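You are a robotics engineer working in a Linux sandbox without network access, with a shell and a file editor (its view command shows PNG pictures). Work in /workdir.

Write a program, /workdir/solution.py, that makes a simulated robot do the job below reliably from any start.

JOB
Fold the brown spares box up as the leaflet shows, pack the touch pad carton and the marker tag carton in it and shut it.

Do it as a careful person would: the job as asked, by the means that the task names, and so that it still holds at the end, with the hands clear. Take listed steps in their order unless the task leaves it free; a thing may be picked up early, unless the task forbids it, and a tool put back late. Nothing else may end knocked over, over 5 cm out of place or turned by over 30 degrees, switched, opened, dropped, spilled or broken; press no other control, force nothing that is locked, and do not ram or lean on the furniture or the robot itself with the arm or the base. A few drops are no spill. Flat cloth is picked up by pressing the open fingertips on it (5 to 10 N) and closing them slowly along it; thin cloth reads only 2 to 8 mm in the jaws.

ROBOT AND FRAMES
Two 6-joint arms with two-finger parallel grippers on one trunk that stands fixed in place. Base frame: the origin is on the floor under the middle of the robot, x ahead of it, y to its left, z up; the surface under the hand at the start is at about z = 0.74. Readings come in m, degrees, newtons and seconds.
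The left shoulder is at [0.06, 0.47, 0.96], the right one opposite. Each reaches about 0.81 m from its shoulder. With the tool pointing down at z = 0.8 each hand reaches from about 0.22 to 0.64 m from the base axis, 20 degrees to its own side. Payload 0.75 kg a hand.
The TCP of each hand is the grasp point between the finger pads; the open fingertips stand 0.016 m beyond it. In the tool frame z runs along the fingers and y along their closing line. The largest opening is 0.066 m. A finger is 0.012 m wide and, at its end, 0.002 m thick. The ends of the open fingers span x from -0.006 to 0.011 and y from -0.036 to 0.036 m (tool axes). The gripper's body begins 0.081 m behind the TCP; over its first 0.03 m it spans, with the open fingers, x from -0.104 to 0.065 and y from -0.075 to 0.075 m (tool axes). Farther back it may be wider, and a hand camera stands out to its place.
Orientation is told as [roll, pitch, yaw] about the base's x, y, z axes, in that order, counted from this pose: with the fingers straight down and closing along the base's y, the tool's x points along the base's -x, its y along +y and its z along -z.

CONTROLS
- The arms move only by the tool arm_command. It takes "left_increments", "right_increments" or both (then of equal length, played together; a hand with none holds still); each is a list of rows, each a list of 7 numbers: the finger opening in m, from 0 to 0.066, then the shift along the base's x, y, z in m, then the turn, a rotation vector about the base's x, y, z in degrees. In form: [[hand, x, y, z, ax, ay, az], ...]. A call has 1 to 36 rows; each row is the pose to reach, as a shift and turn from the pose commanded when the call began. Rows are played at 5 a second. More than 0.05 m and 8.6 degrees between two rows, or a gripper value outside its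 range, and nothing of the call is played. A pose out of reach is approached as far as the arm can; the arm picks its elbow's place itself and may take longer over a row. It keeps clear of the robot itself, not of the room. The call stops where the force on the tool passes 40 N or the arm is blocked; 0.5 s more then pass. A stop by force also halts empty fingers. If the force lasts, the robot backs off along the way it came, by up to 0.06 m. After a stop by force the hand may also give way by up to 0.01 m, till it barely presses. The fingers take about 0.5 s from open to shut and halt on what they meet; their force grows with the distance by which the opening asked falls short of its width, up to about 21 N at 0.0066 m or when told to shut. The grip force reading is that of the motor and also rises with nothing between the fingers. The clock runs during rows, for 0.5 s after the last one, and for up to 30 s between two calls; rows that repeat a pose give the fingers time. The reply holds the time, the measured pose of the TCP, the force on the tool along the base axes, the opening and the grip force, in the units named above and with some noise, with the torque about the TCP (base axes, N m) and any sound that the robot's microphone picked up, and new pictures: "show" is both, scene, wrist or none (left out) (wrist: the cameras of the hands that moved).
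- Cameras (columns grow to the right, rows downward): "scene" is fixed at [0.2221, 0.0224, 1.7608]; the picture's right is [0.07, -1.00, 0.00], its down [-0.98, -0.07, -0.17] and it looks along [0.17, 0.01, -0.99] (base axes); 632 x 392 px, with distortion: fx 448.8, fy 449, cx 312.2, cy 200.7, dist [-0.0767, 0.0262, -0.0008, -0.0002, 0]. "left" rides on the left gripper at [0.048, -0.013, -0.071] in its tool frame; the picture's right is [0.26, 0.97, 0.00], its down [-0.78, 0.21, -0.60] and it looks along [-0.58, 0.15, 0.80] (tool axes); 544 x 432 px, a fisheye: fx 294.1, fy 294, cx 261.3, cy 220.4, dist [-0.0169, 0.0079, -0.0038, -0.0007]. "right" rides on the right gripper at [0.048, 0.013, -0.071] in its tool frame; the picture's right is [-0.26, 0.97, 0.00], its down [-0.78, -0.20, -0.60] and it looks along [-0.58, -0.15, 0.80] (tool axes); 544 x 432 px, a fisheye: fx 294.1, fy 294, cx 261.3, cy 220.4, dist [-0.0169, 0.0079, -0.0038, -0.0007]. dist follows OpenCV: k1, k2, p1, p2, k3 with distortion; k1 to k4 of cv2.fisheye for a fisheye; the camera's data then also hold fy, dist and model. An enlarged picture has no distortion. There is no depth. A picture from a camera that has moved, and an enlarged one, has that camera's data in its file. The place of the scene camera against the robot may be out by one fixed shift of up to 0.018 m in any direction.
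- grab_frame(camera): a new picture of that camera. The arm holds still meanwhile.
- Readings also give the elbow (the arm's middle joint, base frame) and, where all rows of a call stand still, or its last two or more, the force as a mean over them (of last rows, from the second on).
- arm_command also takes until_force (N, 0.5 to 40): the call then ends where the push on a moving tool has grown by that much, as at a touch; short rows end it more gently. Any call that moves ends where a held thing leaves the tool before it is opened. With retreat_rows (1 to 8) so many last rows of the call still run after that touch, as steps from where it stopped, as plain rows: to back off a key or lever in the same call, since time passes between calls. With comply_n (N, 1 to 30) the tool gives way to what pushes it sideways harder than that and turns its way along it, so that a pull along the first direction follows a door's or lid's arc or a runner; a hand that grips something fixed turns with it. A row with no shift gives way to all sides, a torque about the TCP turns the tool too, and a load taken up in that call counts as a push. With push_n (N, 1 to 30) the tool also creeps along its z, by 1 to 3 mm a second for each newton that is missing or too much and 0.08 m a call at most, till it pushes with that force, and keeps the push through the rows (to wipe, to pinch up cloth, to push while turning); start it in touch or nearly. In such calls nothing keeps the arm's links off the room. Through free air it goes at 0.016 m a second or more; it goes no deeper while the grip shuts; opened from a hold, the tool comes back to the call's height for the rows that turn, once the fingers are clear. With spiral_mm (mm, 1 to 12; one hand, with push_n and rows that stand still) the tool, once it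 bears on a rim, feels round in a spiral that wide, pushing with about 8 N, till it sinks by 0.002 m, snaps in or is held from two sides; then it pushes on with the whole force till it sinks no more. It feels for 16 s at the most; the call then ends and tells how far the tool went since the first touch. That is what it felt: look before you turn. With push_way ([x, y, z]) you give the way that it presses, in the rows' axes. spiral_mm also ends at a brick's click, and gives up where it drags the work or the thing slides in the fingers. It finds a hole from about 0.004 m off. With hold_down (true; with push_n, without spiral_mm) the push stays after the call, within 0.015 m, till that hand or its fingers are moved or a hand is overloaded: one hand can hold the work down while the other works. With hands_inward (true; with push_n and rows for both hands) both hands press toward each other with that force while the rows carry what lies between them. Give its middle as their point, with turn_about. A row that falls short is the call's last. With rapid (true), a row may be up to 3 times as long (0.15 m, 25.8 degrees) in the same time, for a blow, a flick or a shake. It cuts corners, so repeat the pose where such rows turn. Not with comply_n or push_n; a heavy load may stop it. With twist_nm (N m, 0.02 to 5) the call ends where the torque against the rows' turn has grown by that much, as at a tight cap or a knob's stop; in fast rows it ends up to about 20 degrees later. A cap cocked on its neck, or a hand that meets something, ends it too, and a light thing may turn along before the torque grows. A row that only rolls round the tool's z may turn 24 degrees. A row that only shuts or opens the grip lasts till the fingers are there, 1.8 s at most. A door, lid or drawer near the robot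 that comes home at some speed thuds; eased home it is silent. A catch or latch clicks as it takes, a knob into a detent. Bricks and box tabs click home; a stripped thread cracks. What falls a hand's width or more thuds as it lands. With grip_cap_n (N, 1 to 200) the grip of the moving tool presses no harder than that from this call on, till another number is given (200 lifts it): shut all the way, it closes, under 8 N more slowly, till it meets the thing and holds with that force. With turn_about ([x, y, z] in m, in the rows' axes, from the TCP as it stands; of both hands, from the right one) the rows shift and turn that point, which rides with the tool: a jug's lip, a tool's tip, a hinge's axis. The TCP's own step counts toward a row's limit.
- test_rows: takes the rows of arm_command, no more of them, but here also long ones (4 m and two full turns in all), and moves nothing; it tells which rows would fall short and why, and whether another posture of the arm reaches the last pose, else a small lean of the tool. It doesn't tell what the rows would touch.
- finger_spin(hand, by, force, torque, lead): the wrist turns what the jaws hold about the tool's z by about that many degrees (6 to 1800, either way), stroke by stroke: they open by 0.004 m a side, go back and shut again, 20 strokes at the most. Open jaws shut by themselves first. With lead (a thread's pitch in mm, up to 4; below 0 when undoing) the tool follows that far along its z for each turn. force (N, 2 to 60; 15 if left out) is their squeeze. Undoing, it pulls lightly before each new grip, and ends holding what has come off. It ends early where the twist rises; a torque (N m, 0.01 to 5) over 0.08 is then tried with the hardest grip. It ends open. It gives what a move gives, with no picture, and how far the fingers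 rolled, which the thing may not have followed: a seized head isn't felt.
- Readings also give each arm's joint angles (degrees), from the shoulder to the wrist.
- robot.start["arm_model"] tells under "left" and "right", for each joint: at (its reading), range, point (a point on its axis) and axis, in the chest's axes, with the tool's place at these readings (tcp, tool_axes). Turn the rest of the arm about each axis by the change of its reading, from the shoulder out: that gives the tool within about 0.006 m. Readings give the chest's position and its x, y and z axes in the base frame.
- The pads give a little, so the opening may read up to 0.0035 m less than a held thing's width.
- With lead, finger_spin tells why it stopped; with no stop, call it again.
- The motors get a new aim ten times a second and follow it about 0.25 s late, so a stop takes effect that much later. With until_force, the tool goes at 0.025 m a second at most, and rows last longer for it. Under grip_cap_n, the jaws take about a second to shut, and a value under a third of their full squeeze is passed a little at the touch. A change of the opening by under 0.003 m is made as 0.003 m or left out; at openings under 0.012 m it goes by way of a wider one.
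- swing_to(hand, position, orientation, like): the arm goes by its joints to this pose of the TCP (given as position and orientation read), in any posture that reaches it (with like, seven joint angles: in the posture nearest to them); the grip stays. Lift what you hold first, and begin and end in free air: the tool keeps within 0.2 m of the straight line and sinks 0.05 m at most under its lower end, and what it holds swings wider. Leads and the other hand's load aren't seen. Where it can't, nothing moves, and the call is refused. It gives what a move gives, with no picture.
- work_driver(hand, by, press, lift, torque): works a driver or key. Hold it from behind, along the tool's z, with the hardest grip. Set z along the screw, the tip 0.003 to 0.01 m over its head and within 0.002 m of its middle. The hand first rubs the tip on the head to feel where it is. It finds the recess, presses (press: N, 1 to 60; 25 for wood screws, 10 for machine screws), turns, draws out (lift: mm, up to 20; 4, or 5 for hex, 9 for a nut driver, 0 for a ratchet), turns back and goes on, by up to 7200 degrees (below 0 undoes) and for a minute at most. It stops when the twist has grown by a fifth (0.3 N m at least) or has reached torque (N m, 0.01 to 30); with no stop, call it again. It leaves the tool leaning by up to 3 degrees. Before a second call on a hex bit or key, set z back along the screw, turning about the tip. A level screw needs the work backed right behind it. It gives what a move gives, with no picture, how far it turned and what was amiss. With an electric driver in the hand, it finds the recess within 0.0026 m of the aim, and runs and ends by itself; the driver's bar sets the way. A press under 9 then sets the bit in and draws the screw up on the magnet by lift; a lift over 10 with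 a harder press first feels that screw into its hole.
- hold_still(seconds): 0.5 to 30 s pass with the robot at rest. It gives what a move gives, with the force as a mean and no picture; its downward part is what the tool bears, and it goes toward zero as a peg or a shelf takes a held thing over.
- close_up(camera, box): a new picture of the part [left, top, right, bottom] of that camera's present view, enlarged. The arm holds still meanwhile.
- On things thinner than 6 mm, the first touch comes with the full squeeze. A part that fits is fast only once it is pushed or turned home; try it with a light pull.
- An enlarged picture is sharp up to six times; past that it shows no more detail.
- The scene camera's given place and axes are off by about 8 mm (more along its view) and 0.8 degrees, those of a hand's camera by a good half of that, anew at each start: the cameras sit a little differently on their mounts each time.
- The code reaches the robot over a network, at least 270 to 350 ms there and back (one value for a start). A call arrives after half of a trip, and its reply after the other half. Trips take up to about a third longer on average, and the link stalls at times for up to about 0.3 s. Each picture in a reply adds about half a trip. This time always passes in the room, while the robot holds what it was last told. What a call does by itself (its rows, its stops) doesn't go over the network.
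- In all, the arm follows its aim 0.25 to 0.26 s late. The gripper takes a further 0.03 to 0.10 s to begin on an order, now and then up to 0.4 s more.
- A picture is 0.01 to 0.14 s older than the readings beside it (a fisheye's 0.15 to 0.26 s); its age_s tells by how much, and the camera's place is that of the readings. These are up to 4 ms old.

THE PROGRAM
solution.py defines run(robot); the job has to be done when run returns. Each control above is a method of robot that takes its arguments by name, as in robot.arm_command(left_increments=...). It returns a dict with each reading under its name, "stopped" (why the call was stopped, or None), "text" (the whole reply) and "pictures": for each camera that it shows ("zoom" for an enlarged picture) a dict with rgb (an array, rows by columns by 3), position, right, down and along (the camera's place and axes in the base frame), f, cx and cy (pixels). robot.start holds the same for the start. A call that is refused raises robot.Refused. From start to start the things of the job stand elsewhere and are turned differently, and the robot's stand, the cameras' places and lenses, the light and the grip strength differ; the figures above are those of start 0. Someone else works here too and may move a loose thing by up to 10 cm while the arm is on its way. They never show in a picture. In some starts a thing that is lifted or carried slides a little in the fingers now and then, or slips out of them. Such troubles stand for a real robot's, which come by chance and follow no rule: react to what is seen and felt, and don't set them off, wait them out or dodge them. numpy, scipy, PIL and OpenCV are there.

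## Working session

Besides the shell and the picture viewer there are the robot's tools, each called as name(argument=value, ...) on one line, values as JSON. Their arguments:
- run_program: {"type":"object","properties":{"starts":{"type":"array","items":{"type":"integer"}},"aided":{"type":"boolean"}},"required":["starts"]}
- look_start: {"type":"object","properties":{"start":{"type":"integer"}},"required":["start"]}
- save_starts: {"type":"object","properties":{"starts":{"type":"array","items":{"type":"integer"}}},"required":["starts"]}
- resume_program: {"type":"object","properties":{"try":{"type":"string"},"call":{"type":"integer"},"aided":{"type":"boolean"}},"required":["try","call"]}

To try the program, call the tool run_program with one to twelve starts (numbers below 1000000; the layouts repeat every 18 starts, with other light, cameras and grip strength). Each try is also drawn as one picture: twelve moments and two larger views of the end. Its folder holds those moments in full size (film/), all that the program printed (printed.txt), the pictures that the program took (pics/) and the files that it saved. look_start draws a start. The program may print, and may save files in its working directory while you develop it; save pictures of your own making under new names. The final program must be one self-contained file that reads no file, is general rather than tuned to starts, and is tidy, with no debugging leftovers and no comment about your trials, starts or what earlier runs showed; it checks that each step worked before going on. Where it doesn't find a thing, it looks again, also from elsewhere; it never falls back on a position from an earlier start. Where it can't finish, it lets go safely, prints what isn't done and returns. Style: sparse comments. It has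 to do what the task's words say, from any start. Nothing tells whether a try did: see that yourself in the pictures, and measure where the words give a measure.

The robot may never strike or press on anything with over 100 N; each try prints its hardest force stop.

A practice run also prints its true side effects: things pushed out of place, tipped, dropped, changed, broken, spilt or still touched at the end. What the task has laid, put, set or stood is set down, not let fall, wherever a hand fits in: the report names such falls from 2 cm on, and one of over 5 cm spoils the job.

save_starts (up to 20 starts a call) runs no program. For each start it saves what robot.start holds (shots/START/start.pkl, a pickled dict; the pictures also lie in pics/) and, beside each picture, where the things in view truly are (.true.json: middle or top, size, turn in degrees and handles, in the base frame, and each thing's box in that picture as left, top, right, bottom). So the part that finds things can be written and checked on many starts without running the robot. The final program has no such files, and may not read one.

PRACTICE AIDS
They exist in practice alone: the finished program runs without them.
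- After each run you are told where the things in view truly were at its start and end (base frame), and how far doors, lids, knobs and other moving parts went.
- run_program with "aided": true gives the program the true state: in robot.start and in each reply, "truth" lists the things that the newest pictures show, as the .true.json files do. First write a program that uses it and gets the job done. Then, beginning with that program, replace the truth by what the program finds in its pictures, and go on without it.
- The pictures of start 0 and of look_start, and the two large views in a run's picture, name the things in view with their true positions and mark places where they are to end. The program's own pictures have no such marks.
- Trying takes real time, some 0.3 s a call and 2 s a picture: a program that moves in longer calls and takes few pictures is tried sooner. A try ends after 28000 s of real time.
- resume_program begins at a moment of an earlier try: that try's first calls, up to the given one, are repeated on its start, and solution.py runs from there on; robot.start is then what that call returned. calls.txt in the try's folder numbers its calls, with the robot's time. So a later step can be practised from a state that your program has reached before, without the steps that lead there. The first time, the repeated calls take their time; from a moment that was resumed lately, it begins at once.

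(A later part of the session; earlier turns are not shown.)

View /workdir/v/a.png

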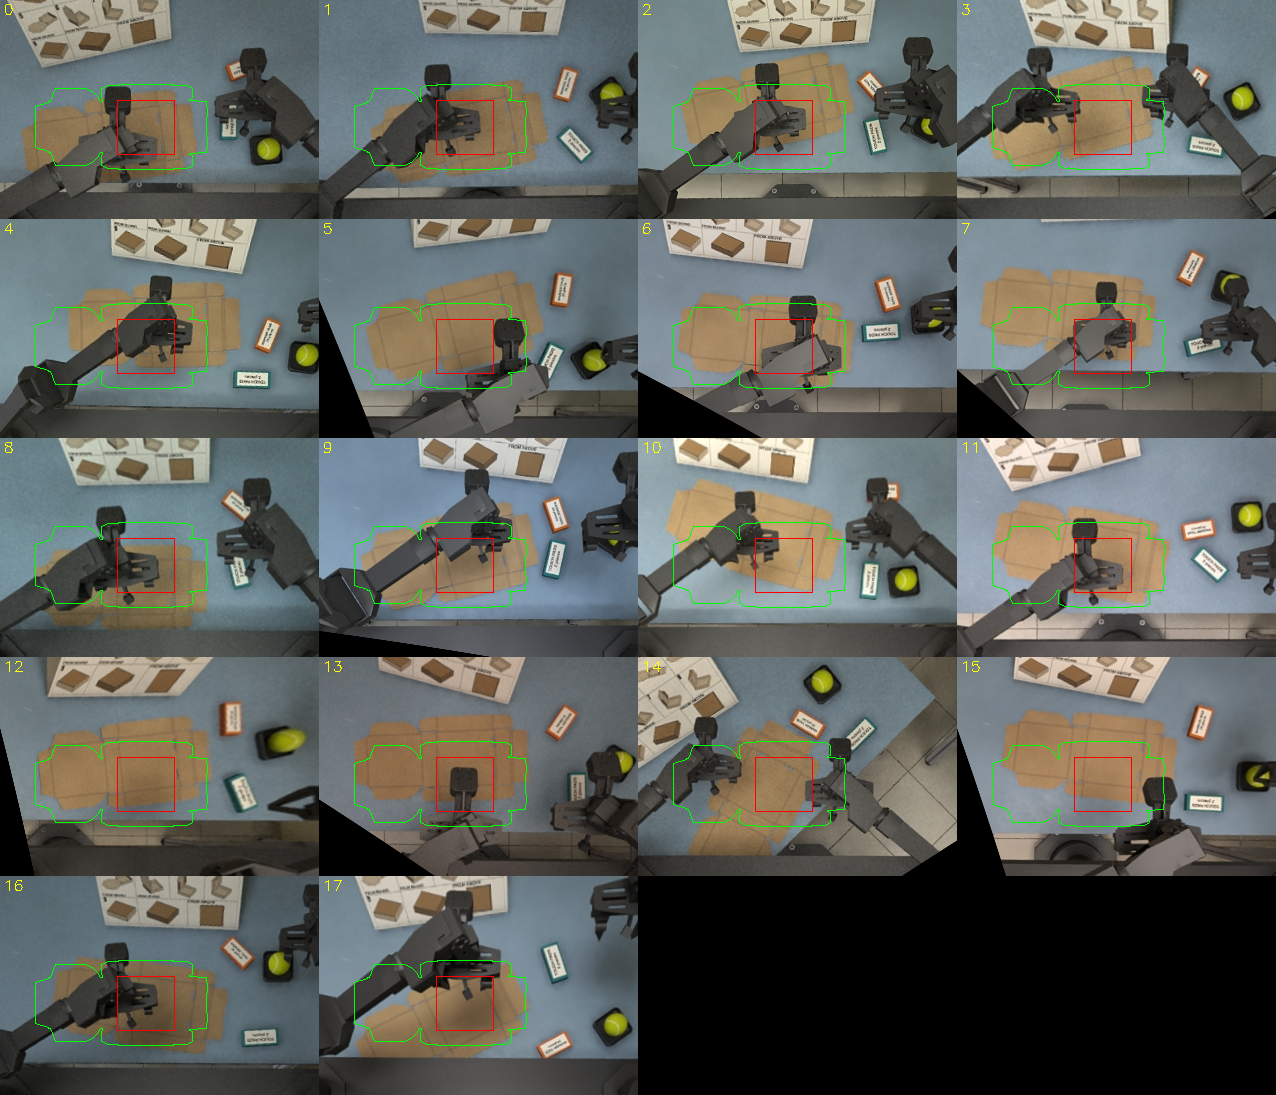

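```bash
cd /workdir && ls && wc -l *.py && cat lib0.py box0.py
```

```text
an1.py
an2.py
an3.py
an4.py
an5.py
box0.py
cal0.pkl
cal0.py
cal1.py
cal9.pkl
chk.py
coll.py
ctl0.py
ctl1.py
dry.py
e1.py
e10.py
e11.py
e12.py
e2.py
e3.py
e4.py
e5.py
e6.py
e7.py
e8.py
e9.py
fing0.py
geo_fit.py
lib0.py
m.py
mk.sh
mont.py
pics
rect0.py
runs
shots
sol_keep.py
solution.py
st1.py
st2.py
st3.py
st4.py
start0
sysid.py
sysid2.py
sysid3.py
topv.py
topv2.py
true_pose.json
v
vis0.py
    17 an1.py
    18 an2.py
    11 an3.py
    12 an4.py
    15 an5.py
    25 box0.py
    16 cal0.py
    25 cal1.py
     7 chk.py
    47 coll.py
    93 ctl0.py
   105 ctl1.py
    51 dry.py
    20 e1.py
    56 e10.py
    44 e11.py
    49 e12.py
    23 e2.py
    20 e3.py
    23 e4.py
    24 e5.py
    38 e6.py
    34 e7.py
    51 e8.py
    65 e9.py
    20 fing0.py
    28 geo_fit.py
    98 lib0.py
     2 m.py
    15 mont.py
    10 rect0.py
   369 sol_keep.py
   433 solution.py
    78 st1.py
    38 st2.py
    37 st3.py
    50 st4.py
    26 sysid.py
    21 sysid2.py
    23 sysid3.py
    22 topv.py
    12 topv2.py
    47 vis0.py
  2218 total
import json, numpy as np
from scipy.spatial.transform import Rotation as Rot
R0=np.diag([-1.,1,-1])
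def rpy2R(o): return Rot.from_euler('xyz',o,degrees=True).as_matrix()@R0
def R2rpy(R): return Rot.from_matrix(R@R0).as_euler('xyz',degrees=True)
def rv(v): return Rot.from_rotvec(np.asarray(v,float),degrees=True).as_matrix()
def logR(R): return Rot.from_matrix(R).as_rotvec(degrees=True)
A=lambda *v: np.array(v,float)
np.set_printoptions(precision=4,suppress=True,linewidth=200)
class Rig:
    def __init__(s,robot):
        s.robot=robot; s.r=robot.start
        s.cmd={h:[A(*s.r[h+'_position']),rpy2R(s.r[h+'_orientation']),s.r[h+'_opening']] for h in('left','right')}
    def pos(s,h): return A(*s.r[h+'_position'])
    def rot(s,h): return rpy2R(s.r[h+'_orientation'])
    def swing(s,h,p,R):
        s.r=s.robot.swing_to(hand=h,position=list(map(float,p)),orientation=list(map(float,R2rpy(R))))
        s.cmd[h][:2]=[np.array(p,float),R]
    def go(s,step=0.02,astep=7,**kw):
        way={h:kw.pop(h) for h in('left','right') if h in kw}
        n=max(len(w) for w in way.values())
        cur={h:list(s.cmd[h]) for h in way}; seq={h:[] for h in way}
        for i in range(n):
            tg={}
            for h,w in way.items():
                t=w[min(i,len(w)-1)]; t=list(t)+[None]*(3-len(t))
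                tg[h]=[c if v is None else v for v,c in zip(t,cur[h])]
            m=max(1,max(int(np.ceil(max(np.linalg.norm(tg[h][0]-cur[h][0])/step,np.linalg.norm(logR(tg[h][1]@cur[h][1].T))/astep))) for h in way))
            for h in way:
                for k in range(1,m+1):
                    f=k/m
                    seq[h].append([cur[h][0]+(tg[h][0]-cur[h][0])*f,rv(logR(tg[h][1]@cur[h][1].T)*f)@cur[h][1],tg[h][2]])
            cur=tg
        N=len(seq[h])
        show=kw.pop('show',None)
        for a in range(0,N,36):
            args=dict(kw)
            for h in way:
                c=s.cmd[h]
                args[h+'_increments']=[[float(q[2]),*map(float,q[0]-c[0]),*map(float,logR(q[1]@c[1].T))] for q in seq[h][a:a+36]]
                s.cmd[h]=list(seq[h][a:a+36][-1])
            if show and a+36>=N: args['show']=show
            s.r=s.robot.arm_command(**args)
            if s.r['stopped']:
                print('STOPPED',s.r['stopped']); break
        return s.r
    def rep(s,tag=''):
        for h in('left','right'):
            print(tag,'t=%.1f'%s.r['time'],h,'p',s.pos(h),'err mm',np.round((s.pos(h)-s.cmd[h][0])*1e3,1),'deg',np.round(logR(s.rot(h)@s.cmd[h][1].T),1),'F',s.r[h+'_contact_force'],'o',s.r[h+'_opening'],s.r[h+'_grip_force'])
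def frame(z,y):
    z=np.array(z,float); z/=np.linalg.norm(z); y=np.array(y,float); y-=z*(y@z); y/=np.linalg.norm(y)
    return np.column_stack([np.cross(y,z),y,z])
import warnings; warnings.filterwarnings('ignore')
SHORT={'left side':'Ls','right side':'Rs','left front ear':'LF','right front ear':'RF','left back ear':'LB','right back ear':'RB','front wall':'fw','wall top':'wt','inner wall':'iw','back wall':'bw','lid':'lid','left lid wing':'Lw','right lid wing':'Rw','lid flap':'fl'}
def truth(r):
    T={t['name']:t for t in r.get('truth') or []}
    b=T.get('brown spares box')
    s='box %s %s t%s '%(b['centre'],b['yaw'],b['tilt']) if b else ''
    return s+' '.join('%s=%.0f'%(v,T['brown spares box '+k]['now']) for k,v in SHORT.items() if 'brown spares box '+k in T and abs(T['brown spares box '+k]['now'])>0.8)
def boxpose(r):
    b=[t for t in r['truth'] if t['name']=='brown spares box'][0]
    return A(b['centre'][0],b['centre'][1],0.74),rv([0,0,b['yaw']])
def zoom(robot,p,w=60):
    c=robot.start['pictures']['scene']; d=p-c['position']
    u=c['cx']+c['f']*(d@c['right'])/(d@c['along']); v=c['cy']+c['f']*(d@c['down'])/(d@c['along'])
    return robot.close_up(camera='scene',box=[int(u-w*1.6),int(v-w),int(u+w*1.6),int(v+w)])
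def tool(tx,ty,yaw=0):
    "lean of the body toward +x by tx, toward +y by ty; closing line yawed"
    z=-A(np.tan(np.radians(tx)),np.tan(np.radians(ty)),1); z/=np.linalg.norm(z)
    ax=np.cross([0,0,-1],z); n=np.linalg.norm(ax)
    T=rv(ax/n*np.degrees(np.arcsin(n))) if n>1e-9 else np.eye(3)
    return T@rv([0,0,yaw])@R0
SIGN={'left':1,'right':-1}
def _ry(a): c,s=np.cos(a),np.sin(a); return np.array([[c,0,s],[0,1,0],[-s,0,c]])
def _rz(a): c,s=np.cos(a),np.sin(a); return np.array([[c,-s,0],[s,c,0],[0,0,1]])
UP=A(0.05955,0,0.3); L2=0.3; L3=0.1997
def fk(h,q,full=False):
    s=SIGN[h]; q=np.radians(q); S=A(0.06,0.47*s,0.96)
    R1=_rz(-s*q[0]); R2=R1@_ry(q[1]); E=S+R2@UP; R3=R2@_ry(q[2]); W=E+R3[:,2]*L2
    R4=R3@_rz(-s*q[3]); R5=R4@_ry(q[4]); R6=R5@_rz(-s*q[5]); p=W+R6[:,2]*L3
    if full: return p,R6,[S,S,E,W,W,W],[-s*R1[:,2],R2[:,1],R3[:,1],-s*R4[:,2],R5[:,1],-s*R6[:,2]]
    return p,R6
def ik(h,p,R,flip=False):
    s=SIGN[h]; d=p-R[:,2]*L3-A(0.06,0.47*s,0.96); L1=np.linalg.norm(UP); off=np.arctan2(UP[0],UP[2])
    yaw=np.arctan2(d[1],d[0]); r=np.hypot(d[0],d[1]); D=np.linalg.norm(d)
    if D>=L1+L2: return None
    b=np.arccos((D*D-L1*L1-L2*L2)/(2*L1*L2))
    a=np.arctan2(r,d[2])-np.arctan2(L2*np.sin(b),L1+L2*np.cos(b))
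    q1,q2=a-off,b+off
    M=(_rz(yaw)@_ry(q1+q2)).T@R
    sg=-1 if flip else 1
    q4=sg*np.arccos(np.clip(M[2,2],-1,1)); q3=np.arctan2(sg*M[1,2],sg*M[0,2]); q5=np.arctan2(sg*M[2,1],-sg*M[2,0])
    return np.degrees([-s*yaw,q1,q2,-s*q3,q4,-s*q5])
def joints(r,h): return A(*r[h+'_joint angles'])[[0,1,3,4,5,6]]
def ang(r,k):
    for t in r['truth']:
        if t['name'].startswith('brown spares box ') and SHORT.get(t['name'][17:])==k: return t['now']
    return float('nan')
# name: parent, hinge point (mm), outward direction
HINGE={'Rs':('floor',(86.5,0),(1,0)),'Ls':('floor',(-86.5,0),(-1,0)),'RF':('Rs',(0,-88.2),(0,-1)),'LF':('Ls',(0,-88.2),(0,-1)),'RB':('Rs',(0,88.2),(0,1)),'LB':('Ls',(0,88.2),(0,1)),
 'fw':('floor',(0,-91.6),(0,-1)),'wt':('fw',(0,-139.6),(0,-1)),'iw':('wt',(0,-146.5),(0,-1)),'bw':('floor',(0,91.6),(0,1)),'lid':('bw',(0,139.7),(0,1)),'fl':('lid',(0,312.8),(0,1)),'Rw':('lid',(81.8,0),(1,0)),'Lw':('lid',(-81.8,0),(-1,0))}
def frames(a):
    T={'floor':(np.eye(3),np.zeros(3))}
    for k,(par,p,d) in HINGE.items():
        p=A(*p,1.5); R=rv(np.cross([*d,0],[0,0,1])*a.get(k,0)); Rp,tp=T[par]; T[k]=(Rp@R,Rp@(p-R@p)+tp)
    return T
MID={'Rs':(110.6,0),'Ls':(-110.6,0),'RF':(110.6,-118),'LF':(-110.6,-118),'RB':(110,115.6),'LB':(-110,115.6),'fw':(0,-115.6),'wt':(0,-143),'iw':(0,-170),'bw':(0,115.6),'lid':(0,226.2),'fl':(0,332.5)}
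KNOWN={}
def angles(r):
    a={SHORT[t['name'][17:]]:t['now'] for t in r['truth'] if t['name'][17:] in SHORT}
    if 'lid' in a and 'bw' not in a:
        T={t['name']:t for t in r['truth']}; c=A(*T['brown spares box lid']['centre'])-T['brown spares box']['centre']; y=np.radians(T['brown spares box']['yaw'])
        v=complex(c@A(-np.sin(y),np.cos(y),0)*1e3-91.6,c[2]*1e3)/(48.1+86.5*np.exp(1j*np.radians(a['lid']))); a['bw']=float(np.degrees(np.angle(v)))
    return a
def boxpose(r):
    T={t['name']:t for t in r['truth']}; b=T['brown spares box']; a=angles(r); F=frames(a)
    P=[A(0,0)]; Q=[A(*b['centre'][:2])]
    for n,k in SHORT.items():
        if 'brown spares box '+n in T and k in MID and (HINGE[k][0] in a or HINGE[k][0]=='floor') and (k not in('iw','fl') or HINGE[HINGE[k][0]][0] in a):
            P.append((F[k][0]@A(*MID[k],1.5)+F[k][1])[:2]/1e3); Q.append(A(*T['brown spares box '+n]['centre'][:2]))
    P=np.array(P)@[1,1j]; Q=np.array(Q)@[1,1j]
    z=((Q-Q.mean())*np.conj(P-P.mean())).sum()+0.01*np.exp(1j*np.radians(b['yaw'])); z/=abs(z); c=Q.mean()-z*P.mean()
    return A(c.real,c.imag,0.7405),rv([0,0,np.degrees(np.angle(z))])
```

```bash
cd /workdir && cat ctl1.py st1.py st2.py
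```

```text
import re
def grav(h,q):
    p,R,O,Z=fk(h,q,True); S,E,W=O[0],O[2],O[3]
    ms=[(0.8,(S+E)/2,2),(0.75,(E+W)/2,3),(0.85,W+R[:,2]*0.09-R[:,0]*0.012,6)]
    return A(*[sum(np.cross(c-O[j],[0,0,-9.81*m])@Z[j] for m,c,n in ms if j<n) for j in range(6)])
class W:
    "tool point loc at world point p, with orientation R and opening o"
    def __init__(s,p,R,o,loc=(0.0025,0,0.016),step=20,wait=0,jump=True,F=(0,0,0),joint=False,turn=5):
        s.F=np.array(F,float); s.jump,s.joint,s.turn=jump,joint,turn; s.p,s.R,s.o,s.loc,s.step,s.wait=np.array(p,float),R,o,np.array(loc,float),step,wait
    def tcp(s): return s.p-s.R@s.loc
class Fr:
    "frame in which waypoints are given in mm"
    def __init__(s,o,B): s.o,s.B=o,B
    def __call__(s,tip,R,op,fing=0,F=(0,0,0),gap=None,x=2.5,depth=0,**k):
        return W(s.o+s.B@A(*tip)/1e3,s.B@R,op/1e3,A(x,fing*(op if gap is None else gap)/2,16-depth)/1e3,F=s.B@A(*F),**k)
    def turned(s,a): return Fr(s.o,s.B@rv([0,0,a]))
    def local(s,p): return (p-s.o)@s.B*1e3
class Ctl:
    def __init__(s,robot,dq):
        s.robot=robot; s.r=robot.start; s.dq={h:np.array(v,float) for h,v in dq.items()}
        s.log=[]; s.cmd={}; s.des={}; s.sg={h:np.zeros(6) for h in SIGN}; s.n=0
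    def q(s,h): return ik(h,A(*s.r[h+'_position']),rpy2R(s.r[h+'_orientation']))
    def pose(s,h): return fk(h,s.q(h)+s.dq[h])
    def tip(s,h,fing=0,x=2.5):
        p,R=s.pose(h); return p+R@A(x/1e3,fing*s.r[h+'_opening']/2,0.016)
    def gap(s,h): return s.r[h+'_opening']*1e3
    def lag(s,h,q,sg,F=None,loc=None):
        G=grav(h,q); T=np.zeros(6)
        if F is not None and np.any(F):
            p,R,O,Z=fk(h,q,True); T=A(*[np.cross(p+R@loc-O[j],F)@Z[j] for j in range(6)])
        return G*A(0,0.15,0.15,0.2,0.25,0)-T*A(0.6,0.22,0.15,0.5,0.42,1.5)-sg*(np.abs(G-T)*A(0,0.105,0.10,0,0,0)+A(0.1,0,0,0.12,0.17,0.12))
    def swing(s,h,w):
        q=ik(h,w.tcp(),w.R)-s.dq[h]; p,R=fk(h,q-s.lag(h,q,0))
        s.r=s.robot.swing_to(hand=h,position=list(map(float,p)),orientation=list(map(float,R2rpy(R))),like=[float(v) for v in np.insert(q,2,0)]); s.n+=1
        s.cmd[h]=(p,R); s.des[h]=W(w.p,w.R,s.r[h+'_opening'],w.loc)
    def plan(s,way):
        n=max(len(w) for w in way.values()); cur=dict(s.des); seq={h:[] for h in way}
        for i in range(n):
            tg={h:w[min(i,len(w)-1)] for h,w in way.items()}; m=1; d={}
            for h,t in tg.items():
                p0=cur[h].tcp()+cur[h].R@t.loc; d[h]=(p0,logR(t.R@cur[h].R.T))
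                if t.joint:
                    d[h]=(ik(h,cur[h].tcp(),cur[h].R),ik(h,t.tcp(),t.R)); assert d[h][1] is not None,('reach',h,t.p)
                    m=max(m,int(np.ceil(np.abs(d[h][1]-d[h][0]).max()/7)),int(np.linalg.norm(t.p-p0)/0.035))
                else: m=max(m,int(np.ceil(max(np.linalg.norm(t.p-p0)*1e3/t.step,np.linalg.norm(d[h][1])/t.turn))))
            for h,t in tg.items():
                p0,a=d[h]; c=cur[h]
                for f in list(np.arange(1,m+1)/m)+[1]*max(x.wait for x in tg.values()):
                    if t.joint: p,R=fk(h,p0+(a-p0)*f); p=p+R@t.loc
                    else: p,R=p0+(t.p-p0)*f,rv(a*f)@c.R
                    seq[h].append(W(p,R,t.o if t.jump else min(max(c.o+(t.o-c.o)*f,0),0.066),t.loc,F=c.F+(t.F-c.F)*f))
            cur.update(tg)
        return seq,cur
    def go(s,way,show=None,cap=None):
        seq,cur=s.plan(way); rows={}
        for h in way:
            ref=s.q(h); rows[h]=[]
            for w in seq[h]:
                q=ik(h,w.tcp(),w.R)
                assert q is not None and q[1]<69.5,('reach',h,w.p,q)
                q=q-s.dq[h]; d=q-ref; mv=np.abs(d)>0.06; s.sg[h]=np.where(mv,np.sign(d),s.sg[h]); ref=np.where(mv,q,ref)
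                rows[h].append((*fk(h,q-s.lag(h,q,s.sg[h],w.F,w.loc)),w.o))
        todo=[{h:rows[h][i] for h in way} for i in range(len(rows[h]))]
        while todo:
            prev=dict(s.cmd); fine=[]
            for row in todo:
                m=max(int(np.ceil(max(np.linalg.norm(p-prev[h][0])/0.048,np.linalg.norm(logR(R@prev[h][1].T))/8.4,0.5))) for h,(p,R,o) in row.items())
                fine+=[{h:(prev[h][0]+(p-prev[h][0])*k/m,rv(logR(R@prev[h][1].T)*k/m)@prev[h][1],o) for h,(p,R,o) in row.items()} for k in range(1,m+1)]; prev=row
            size=int(np.ceil(len(fine)/np.ceil(len(fine)/36))); part,todo=fine[:size],fine[size:]; args={}
            for h in way:
                p0,R0_=s.cmd[h]; args[h+'_increments']=[[float(o),*map(float,p-p0),*map(float,logR(R@R0_.T))] for p,R,o in (row[h] for row in part)]
                s.cmd[h]=part[-1][h][:2]
            if cap: args['grip_cap_n']=cap
            if show and not todo: args['show']=show
            s.r=s.robot.arm_command(**args); s.n+=1
            s.log.append((dict(s.cmd),{h:s.sg[h].copy() for h in SIGN},{h:(w.p,w.R,w.o,w.loc,w.F) for h,w in cur.items()},s.r))
            snd=[l for l in s.r['text'].split('\n') if not l.startswith(('left','right','chest','time','stopped'))]
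            if snd: print(snd)
            why=s.r['stopped']
            if why:
                print('STOPPED',why)
                if 'left the tool' not in why: s.rep('stop'); raise SystemExit
                for h in way: s.cmd[h]=(A(*s.r[h+'_position']),rpy2R(s.r[h+'_orientation']))
                todo=part[int(re.search(r'row (\d+)',why)[1])-1:]+todo
        s.des=cur
    def rep(s,tag,hands=(),keys=None):
        t='%s #%d t%.0f'%(tag,s.n,s.r['time']); o,B=boxpose(s.r)
        for h in hands:
            p,R=s.pose(h); w=s.des[h]
            t+=' %s e%s F%s'%(h[0].upper(),np.round((p+R@w.loc-w.p)@B*1e3,1),np.round(A(*s.r[h+'_contact_force'])@B).astype(int))+' o%.1f/%.0f'%(s.r[h+'_opening']*1e3,s.r[h+'_grip_force'])
        b=[x for x in s.r['truth'] if x['name']=='brown spares box'][0]
        print(t,'| %.0f %.0f %.1f'%(o[0]*1e3,o[1]*1e3,np.degrees(np.arctan2(B[1,0],B[0,0])))+(' tilt%.0f'%b['tilt'] if b['tilt']>0.8 else ''),' '.join('%s=%.0f'%kv for kv in sorted(angles(s.r).items()) if abs(kv[1])>0.8 and (keys is None or kv[0] in keys)))
    def box(s): return Fr(*boxpose(s.r))
    def up(s,h,dz,op=None):
        w=s.des[h]; return W(w.p+A(0,0,dz/1e3),w.R,w.o if op is None else op/1e3,w.loc)
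DQ0={'left':[-.07,.05,-.02,-.67,.5,-.23],'right':[.37,-.1,.44,-1.02,-.68,-1.3]}
BASE=Fr(A(0,0,0.74),np.eye(3))
def run(robot):
    import pickle
    g=Ctl(robot,DQ0)
    try:
        for h in SIGN:
            p,R=g.pose(h); g.swing(h,W(p+A(0,0,0.01),R,0,(0,0,0)))
        main(g)
    finally: pickle.dump(g.log,open('log.pkl','wb'))
from scipy.optimize import brentq
K=0.25
ACROSS=frame([0,0,-1],[-1,0,0])
def hover(w,dz,**k): return W(w.p+A(0,0,dz/1e3),w.R,w.o,w.loc,**k)
def drag(g,x,y,yaw,n=3):
    goal=Fr(A(x,y,0.74),rv([0,0,yaw])); at={'left':(-20,170,3),'right':(-20,-60,3)}; R={'left':tool(0,8,-45),'right':tool(0,-8,45)}
    for k in range(n):
        b=g.box(); way={}
        if np.linalg.norm(b.local(goal.o))<6 and abs(logR(b.B.T@goal.B)[2])<1.5: break
        for h in SIGN:
            p0,p1=b(at[h],R[h],0).p,goal(at[h],R[h],0).p; u=(p1-p0)/np.linalg.norm(p1-p0); F=A(0,0,-8)
            way[h]=[W(p0+A(0,0,0.06 if k==0 else 0.02),R[h],0,joint=True),W(p0+A(0,0,0.015),R[h],0,wait=2),W(p0,R[h],0,F=F,step=5),W(p0,R[h],0,F=u*4+F),W(p1,R[h],0,F=u*4+F,step=8),W(p1,R[h],0,wait=1),W(p1+A(0,0,0.03),R[h],0)]
        g.go(way,cap=200); g.rep('drag')
    g.go({h:[g.up(h,70)] for h in SIGN})
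def prise(g,S):
    lifter,roller=('left','right')[::S]; key='Rs' if S>0 else 'Ls'
    P=g.box().turned(90-90*S)
    def Lf(a,op,z=2,**k): return P((71,68,z),rv([0,-a,0])@ACROSS,op,1,**k)
    def Rf(a,op,z=2,x0=81,**k): return P((x0,-68,z),rv([0,-a,0])@rv([np.interp(a,[3,22],[25,8]),0,0])@ACROSS,op,1,x=8.5,**k)
    F=(0,0,-20); a0=-3.2; a2=-1.5
    g.go({lifter:[P((71,130,120),ACROSS,66,1,joint=True),Lf(a0,66,50)],roller:[hover(Rf(a2,58),120,joint=True),Rf(a2,58,50)]})
    g.go({lifter:[Lf(a0,66,15,wait=2),Lf(a0,66,3,step=4),Lf(a0,66,F=F)],roller:[Rf(a2,58,15),Rf(a2,58,3,step=4),Rf(a2,58,F=F)]})
    g.go({lifter:[Lf(a0,0,gap=62,wait=5,F=F)]},cap=7)
    op=g.gap(lifter)
    g.go({lifter:[Lf(a,0,gap=op,F=F) for a in (-2,-1,0,1,2,3)]})
    g.go({roller:[Rf(a2,0,gap=53,wait=5,F=F)]},cap=8)
    g.go({lifter:[Lf(3,66,3,wait=1),Lf(3,66,30),P((71,170,120),ACROSS,66)]})
    op=g.gap(roller)
    E=lambda t:A(86.5+48.3*np.cos(t)-81,48.3*np.sin(t)-3)
    s0=E(np.radians(8))@A(-np.sin(np.radians(a2)),np.cos(np.radians(a2)))
    def opn(a):
        a=np.radians(a); t=brentq(lambda t:E(t)@A(-np.sin(a),np.cos(a))-s0,-0.2,a+0.8); return E(t)@A(np.cos(a),np.sin(a))
    g.go({roller:[Rf(a,0,gap=opn(a)+op-opn(a2),F=F) for a in np.linspace(a2,50,24)[1:]]}); g.rep('roll',[roller],[key])
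    xa=P.local(g.tip(roller,1,8.5))[0]
    g.go({roller:[Rf(25,0,x0=xa,gap=g.gap(roller)+1,F=(0,0,-12)),Rf(25,62,6,xa,wait=2),Rf(20,62,70,xa)]}); g.rep('back',[],[key])
    if ang(g.r,key)<16: raise SystemExit
def side(g,S,aim=148):
    pusher,holder=('left','right')[::S]; key='Rs' if S>0 else 'Ls'
    P=g.box().turned(90-90*S); RH=tool(-15,-26,0); y=22; RP=rv([-20,0,0])@ACROSS
    def arc(t,f=0,dz=0,**k):
        a=np.radians(t); n=A(-np.sin(a),0,np.cos(a)); r=np.interp(t,[90,125],[33,40])
        return P(A(86.5+r*np.cos(a),y,2.5+r*np.sin(a)+dz)-1.5*n,RP,40,-1,F=f*n,**k)
    def edge(t):
        a=np.radians(t); return P((86+48.3*np.cos(a),y,np.interp(t,[25,45,80],[6,15,30])),RP,40,-1,F=(-min(t/8,6),0,1),step=5)
    spring=lambda t:0.28*np.radians(t-0.6*(t-16))/0.04+np.interp(t,[135,150],[0,7])
    hold=lambda z,fx=0,fz=0,**k:P((-40,-35,z),RH,0,F=(fx,0,fz),**k)
    g.go({holder:[P((-40,-60,90),RH,0,joint=True),hold(15)],pusher:[P((142,y+60,100),RP,40,-1,joint=True),P((142,y,30),RP,40,-1)]},cap=200)
    g.go({pusher:[P((142,y,6),RP,40,-1,wait=1),edge(25)],holder:[hold(4,step=5),hold(2,0,-22)]})
    g.go({pusher:[edge(t) for t in (35,45,55,65,80)]+[arc(90,f=spring(90),step=5)],holder:[hold(2,3,-22),hold(2,4,-22)]}); g.rep('90',[pusher,holder],[key])
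    g.go({pusher:[arc(t,f=spring(t),step=5) for t in np.linspace(95,aim,10)]}); g.rep('push',[pusher])
    f=spring(aim)
    for k in range(3):
        t=P.local(g.tip(pusher,-1)); a=np.degrees(np.arctan2(t[2]-2.5,t[0]-86.5)+np.arcsin(1.5/40)); print('  felt %.0f r%.0f'%(a,np.hypot(t[2]-1.5,t[0]-86.5)))
        if a>aim-3: break
        f+=min(0.7*(aim-a),5); g.go({pusher:[arc(aim,f=f,wait=1)]}); g.rep('more',[pusher])
    g.r=g.robot.hold_still(seconds=5); g.n+=1
    g.go({pusher:[arc(t,f=spring(t)/4,step=8) for t in (130,110,90,75)]+[arc(75,dz=70)],holder:[hold(2,2,-22),hold(2,0,-22)]})
    g.go({holder:[hold(20),hold(110)]}); g.rep('side')
def ear(g,sx,sy,gap=27):
    pusher,holder=('left','right')[::sy]; key='LR'[sx>0]+'FB'[sy>0]
    P=g.box(); z=48; D=dict(depth=21); flat=frame([0,0,-1],[sy,0,0]); fing=-sx*sy
    R=rv([(-25 if sx>0 and sy<0 else -15)*sy,0,0])@flat; RH=rv([0,3*sx,0])@rv([22*sy,0,0])@flat
    def sweep(e,op=20,dz=0,r=32,**k):
        a=np.radians(e); d=A(-sx*np.sin(a),sy*np.cos(a),0); n=A(-sx*np.cos(a),-sy*np.sin(a),0)
        half=1.5+11*abs(np.sin(a))+9*max(np.cos(a),0)
        return P(A(88.5*sx,88.2*sy,z+dz)+r*d-half*n,R,op,fing,F=np.interp(e,[-30,150],[0,1.5])*n,**D,**k)
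    hold=lambda z,op,**k:P(((86.5+0.05*z)*sx,(-58 if sy>0 else 42),z),RH,op,**k)
    g.go({holder:[hold(75,36,joint=True),hold(60,36)],pusher:[sweep(-35,0,dz=70,joint=True),sweep(-35,0,dz=35)]},cap=200)
    g.go({holder:[hold(10,36,step=10),hold(10,0,wait=4),hold(7,0,F=(0,0,-14))],pusher:[sweep(-35,0)]})
    g.go({pusher:[sweep(e,np.interp(e,[10,55],[0,66]),step=7,jump=False) for e in range(-25,116,10)]})
    g.go({pusher:[P(((90-23)*sx,62*sy,z),R,46,jump=False,step=5,**D),P(((90-gap/2)*sx,62*sy,z),R,gap,jump=False,step=2,wait=3,**D)]}); g.rep('pinch',[pusher],[key,'Ls','Rs'])
    g.r=g.robot.hold_still(seconds=4); g.n+=1
    g.go({pusher:[P((70*sx,62*sy,z),R,50,jump=False,step=4,**D),P((65*sx,72*sy,z),R,66,step=5,**D),P((62*sx,104*sy,z+5),R,66,step=8,**D),P((62*sx,104*sy,z+70),R,66,**D)]})
    g.go({holder:[hold(9,0),hold(9,30,wait=2),hold(75,30)]}); g.rep('ear')
def park(g):
    g.go({h:[W((0.36,0.42*s,1.0),tool(0,0,-10*s),0,joint=True)] for h,s in SIGN.items()})
def snap(g):
    park(g); z=g.robot.close_up(camera='scene',box=[140,120,420,300]); g.n+=1
def front(g):
    P=g.box(); RL=rv([-14,0,0])@ACROSS
    def hold(z,op,a=0,**k):
        T=rv([-a,0,0]); c=A(0,91.6,0); return P(c+T@(A(-86.5,35,z)-c),T@RL,op,**k)
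    def fork(y,z,lean,op,**k): return P((0,y,z),rv([lean,0,0])@R0,op,1,**k)
    g.go({'left':[hold(85,36,joint=True),hold(60,36)],'right':[fork(-225,110,52,0,joint=True)]},cap=200)
    g.go({'left':[hold(10,36,step=10),hold(10,0,wait=4)]+[hold(10,0,a) for a in (4,8,12,16)]}); g.rep('tilted',['left'])
    g.go({'right':[fork(-222,50,52,0),fork(-177,25,52,0,step=10)]}); g.rep('under',['right'],['fw'])
    g.go({'left':[hold(10,0,a) for a in (12,8,4,0)]+[hold(7,0,F=(0,0,-16))]}); g.rep('down',['left','right'],['fw','wt','iw'])
    way=[]
    for t in range(20,90,8):
        a=np.radians(t); way.append(fork(-91.6-90*np.cos(a),1.5+90*np.sin(a),np.interp(t,[20,85],[52,45]),np.interp(t,[45,85],[0,46]),F=(0,2*np.sin(a),2*np.cos(a)),step=8,jump=False))
    g.go({'right':way}); g.rep('up',['right'],['fw','wt','iw'])
    def roll(b,r=39):
        a=np.radians(b); w=np.radians(np.interp(b,[0,45,76,114],[0,34,64,98])); lean=np.interp(b,[60,90,130],[45,33,13])
        n=A(np.cos(a),-np.sin(a)); y,z=A(-91.6,49.6)+6.9*A(np.sin(w),np.cos(w))+r*A(np.sin(a),np.cos(a))-1.5*n
        f=np.interp(b,[0,45,110,160],[1.5,3,5,5])
        return fork(y,z,lean,min(max((y+93)/np.cos(np.radians(lean)),46*(b<80)),64),F=(0,max(f*n[0],1),f*n[1]),step=6,jump=False)
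    def where(tag):
        a=angles(g.r); R,t=frames(a)['iw']; p=R.T@(P.local(g.tip('right',1))-t)
        g.rep(tag+' r%.0f d%.1f'%(-146.5-p[1],p[2]),['right'],['fw','wt','iw'])
    for bs in ((15,30,45,60),(75,90),(105,120,130)):
        g.go({'right':[roll(b) for b in bs]}); where('roll%d'%bs[-1])
    mid=lambda op,z,**k:P((0,-92.5+op/2,z),R0,op,**k)
    g.go({'right':[mid(33,16,F=(0,0,-8),step=3,jump=False),mid(28,11,F=(0,0,-12),step=3,jump=False,wait=1)]}); where('steep')
    g.go({'right':[mid(28,3,F=(0,0,-16),step=3,jump=False,wait=2)]}); where('down')
    g.go({'right':[mid(28,3,F=(0,0,-5)),P((0,-84,3),R0,0,F=(0,0,-3),wait=4,step=3)]}); where('squeeze')
    g.go({'right':[P((0,-88,3),R0,0,wait=2)]}); where('mid')
    g.go({'right':[P((0,-88,3),R0,0,F=(0,0,-10),wait=2)]}); where('press')
    g.go({'right':[P((0,-88,5),R0,0),P((0,-88,5),R0,40,wait=3),P((0,-88,90),R0,40)]})
    g.go({'left':[hold(9,0),hold(9,30,wait=2),hold(85,30)]}); g.rep('front')
def seat(g):
    P=g.box(); R=rv([15,0,0])@frame([0,0,-1],[1,0,0])
    at=lambda z,**k:P((0,-88,z),R,50,**k)
    g.go({'right':[at(100,joint=True),at(62,wait=1)]},cap=200)
    for f in (8,16,22):
        g.go({'right':[at(52,step=4,F=(0,0,-f),wait=2)]}); g.rep('seat%d'%f,['right'],['fw','wt','iw'])
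    g.go({'right':[at(56),at(100)]}); g.rep('seated')
```

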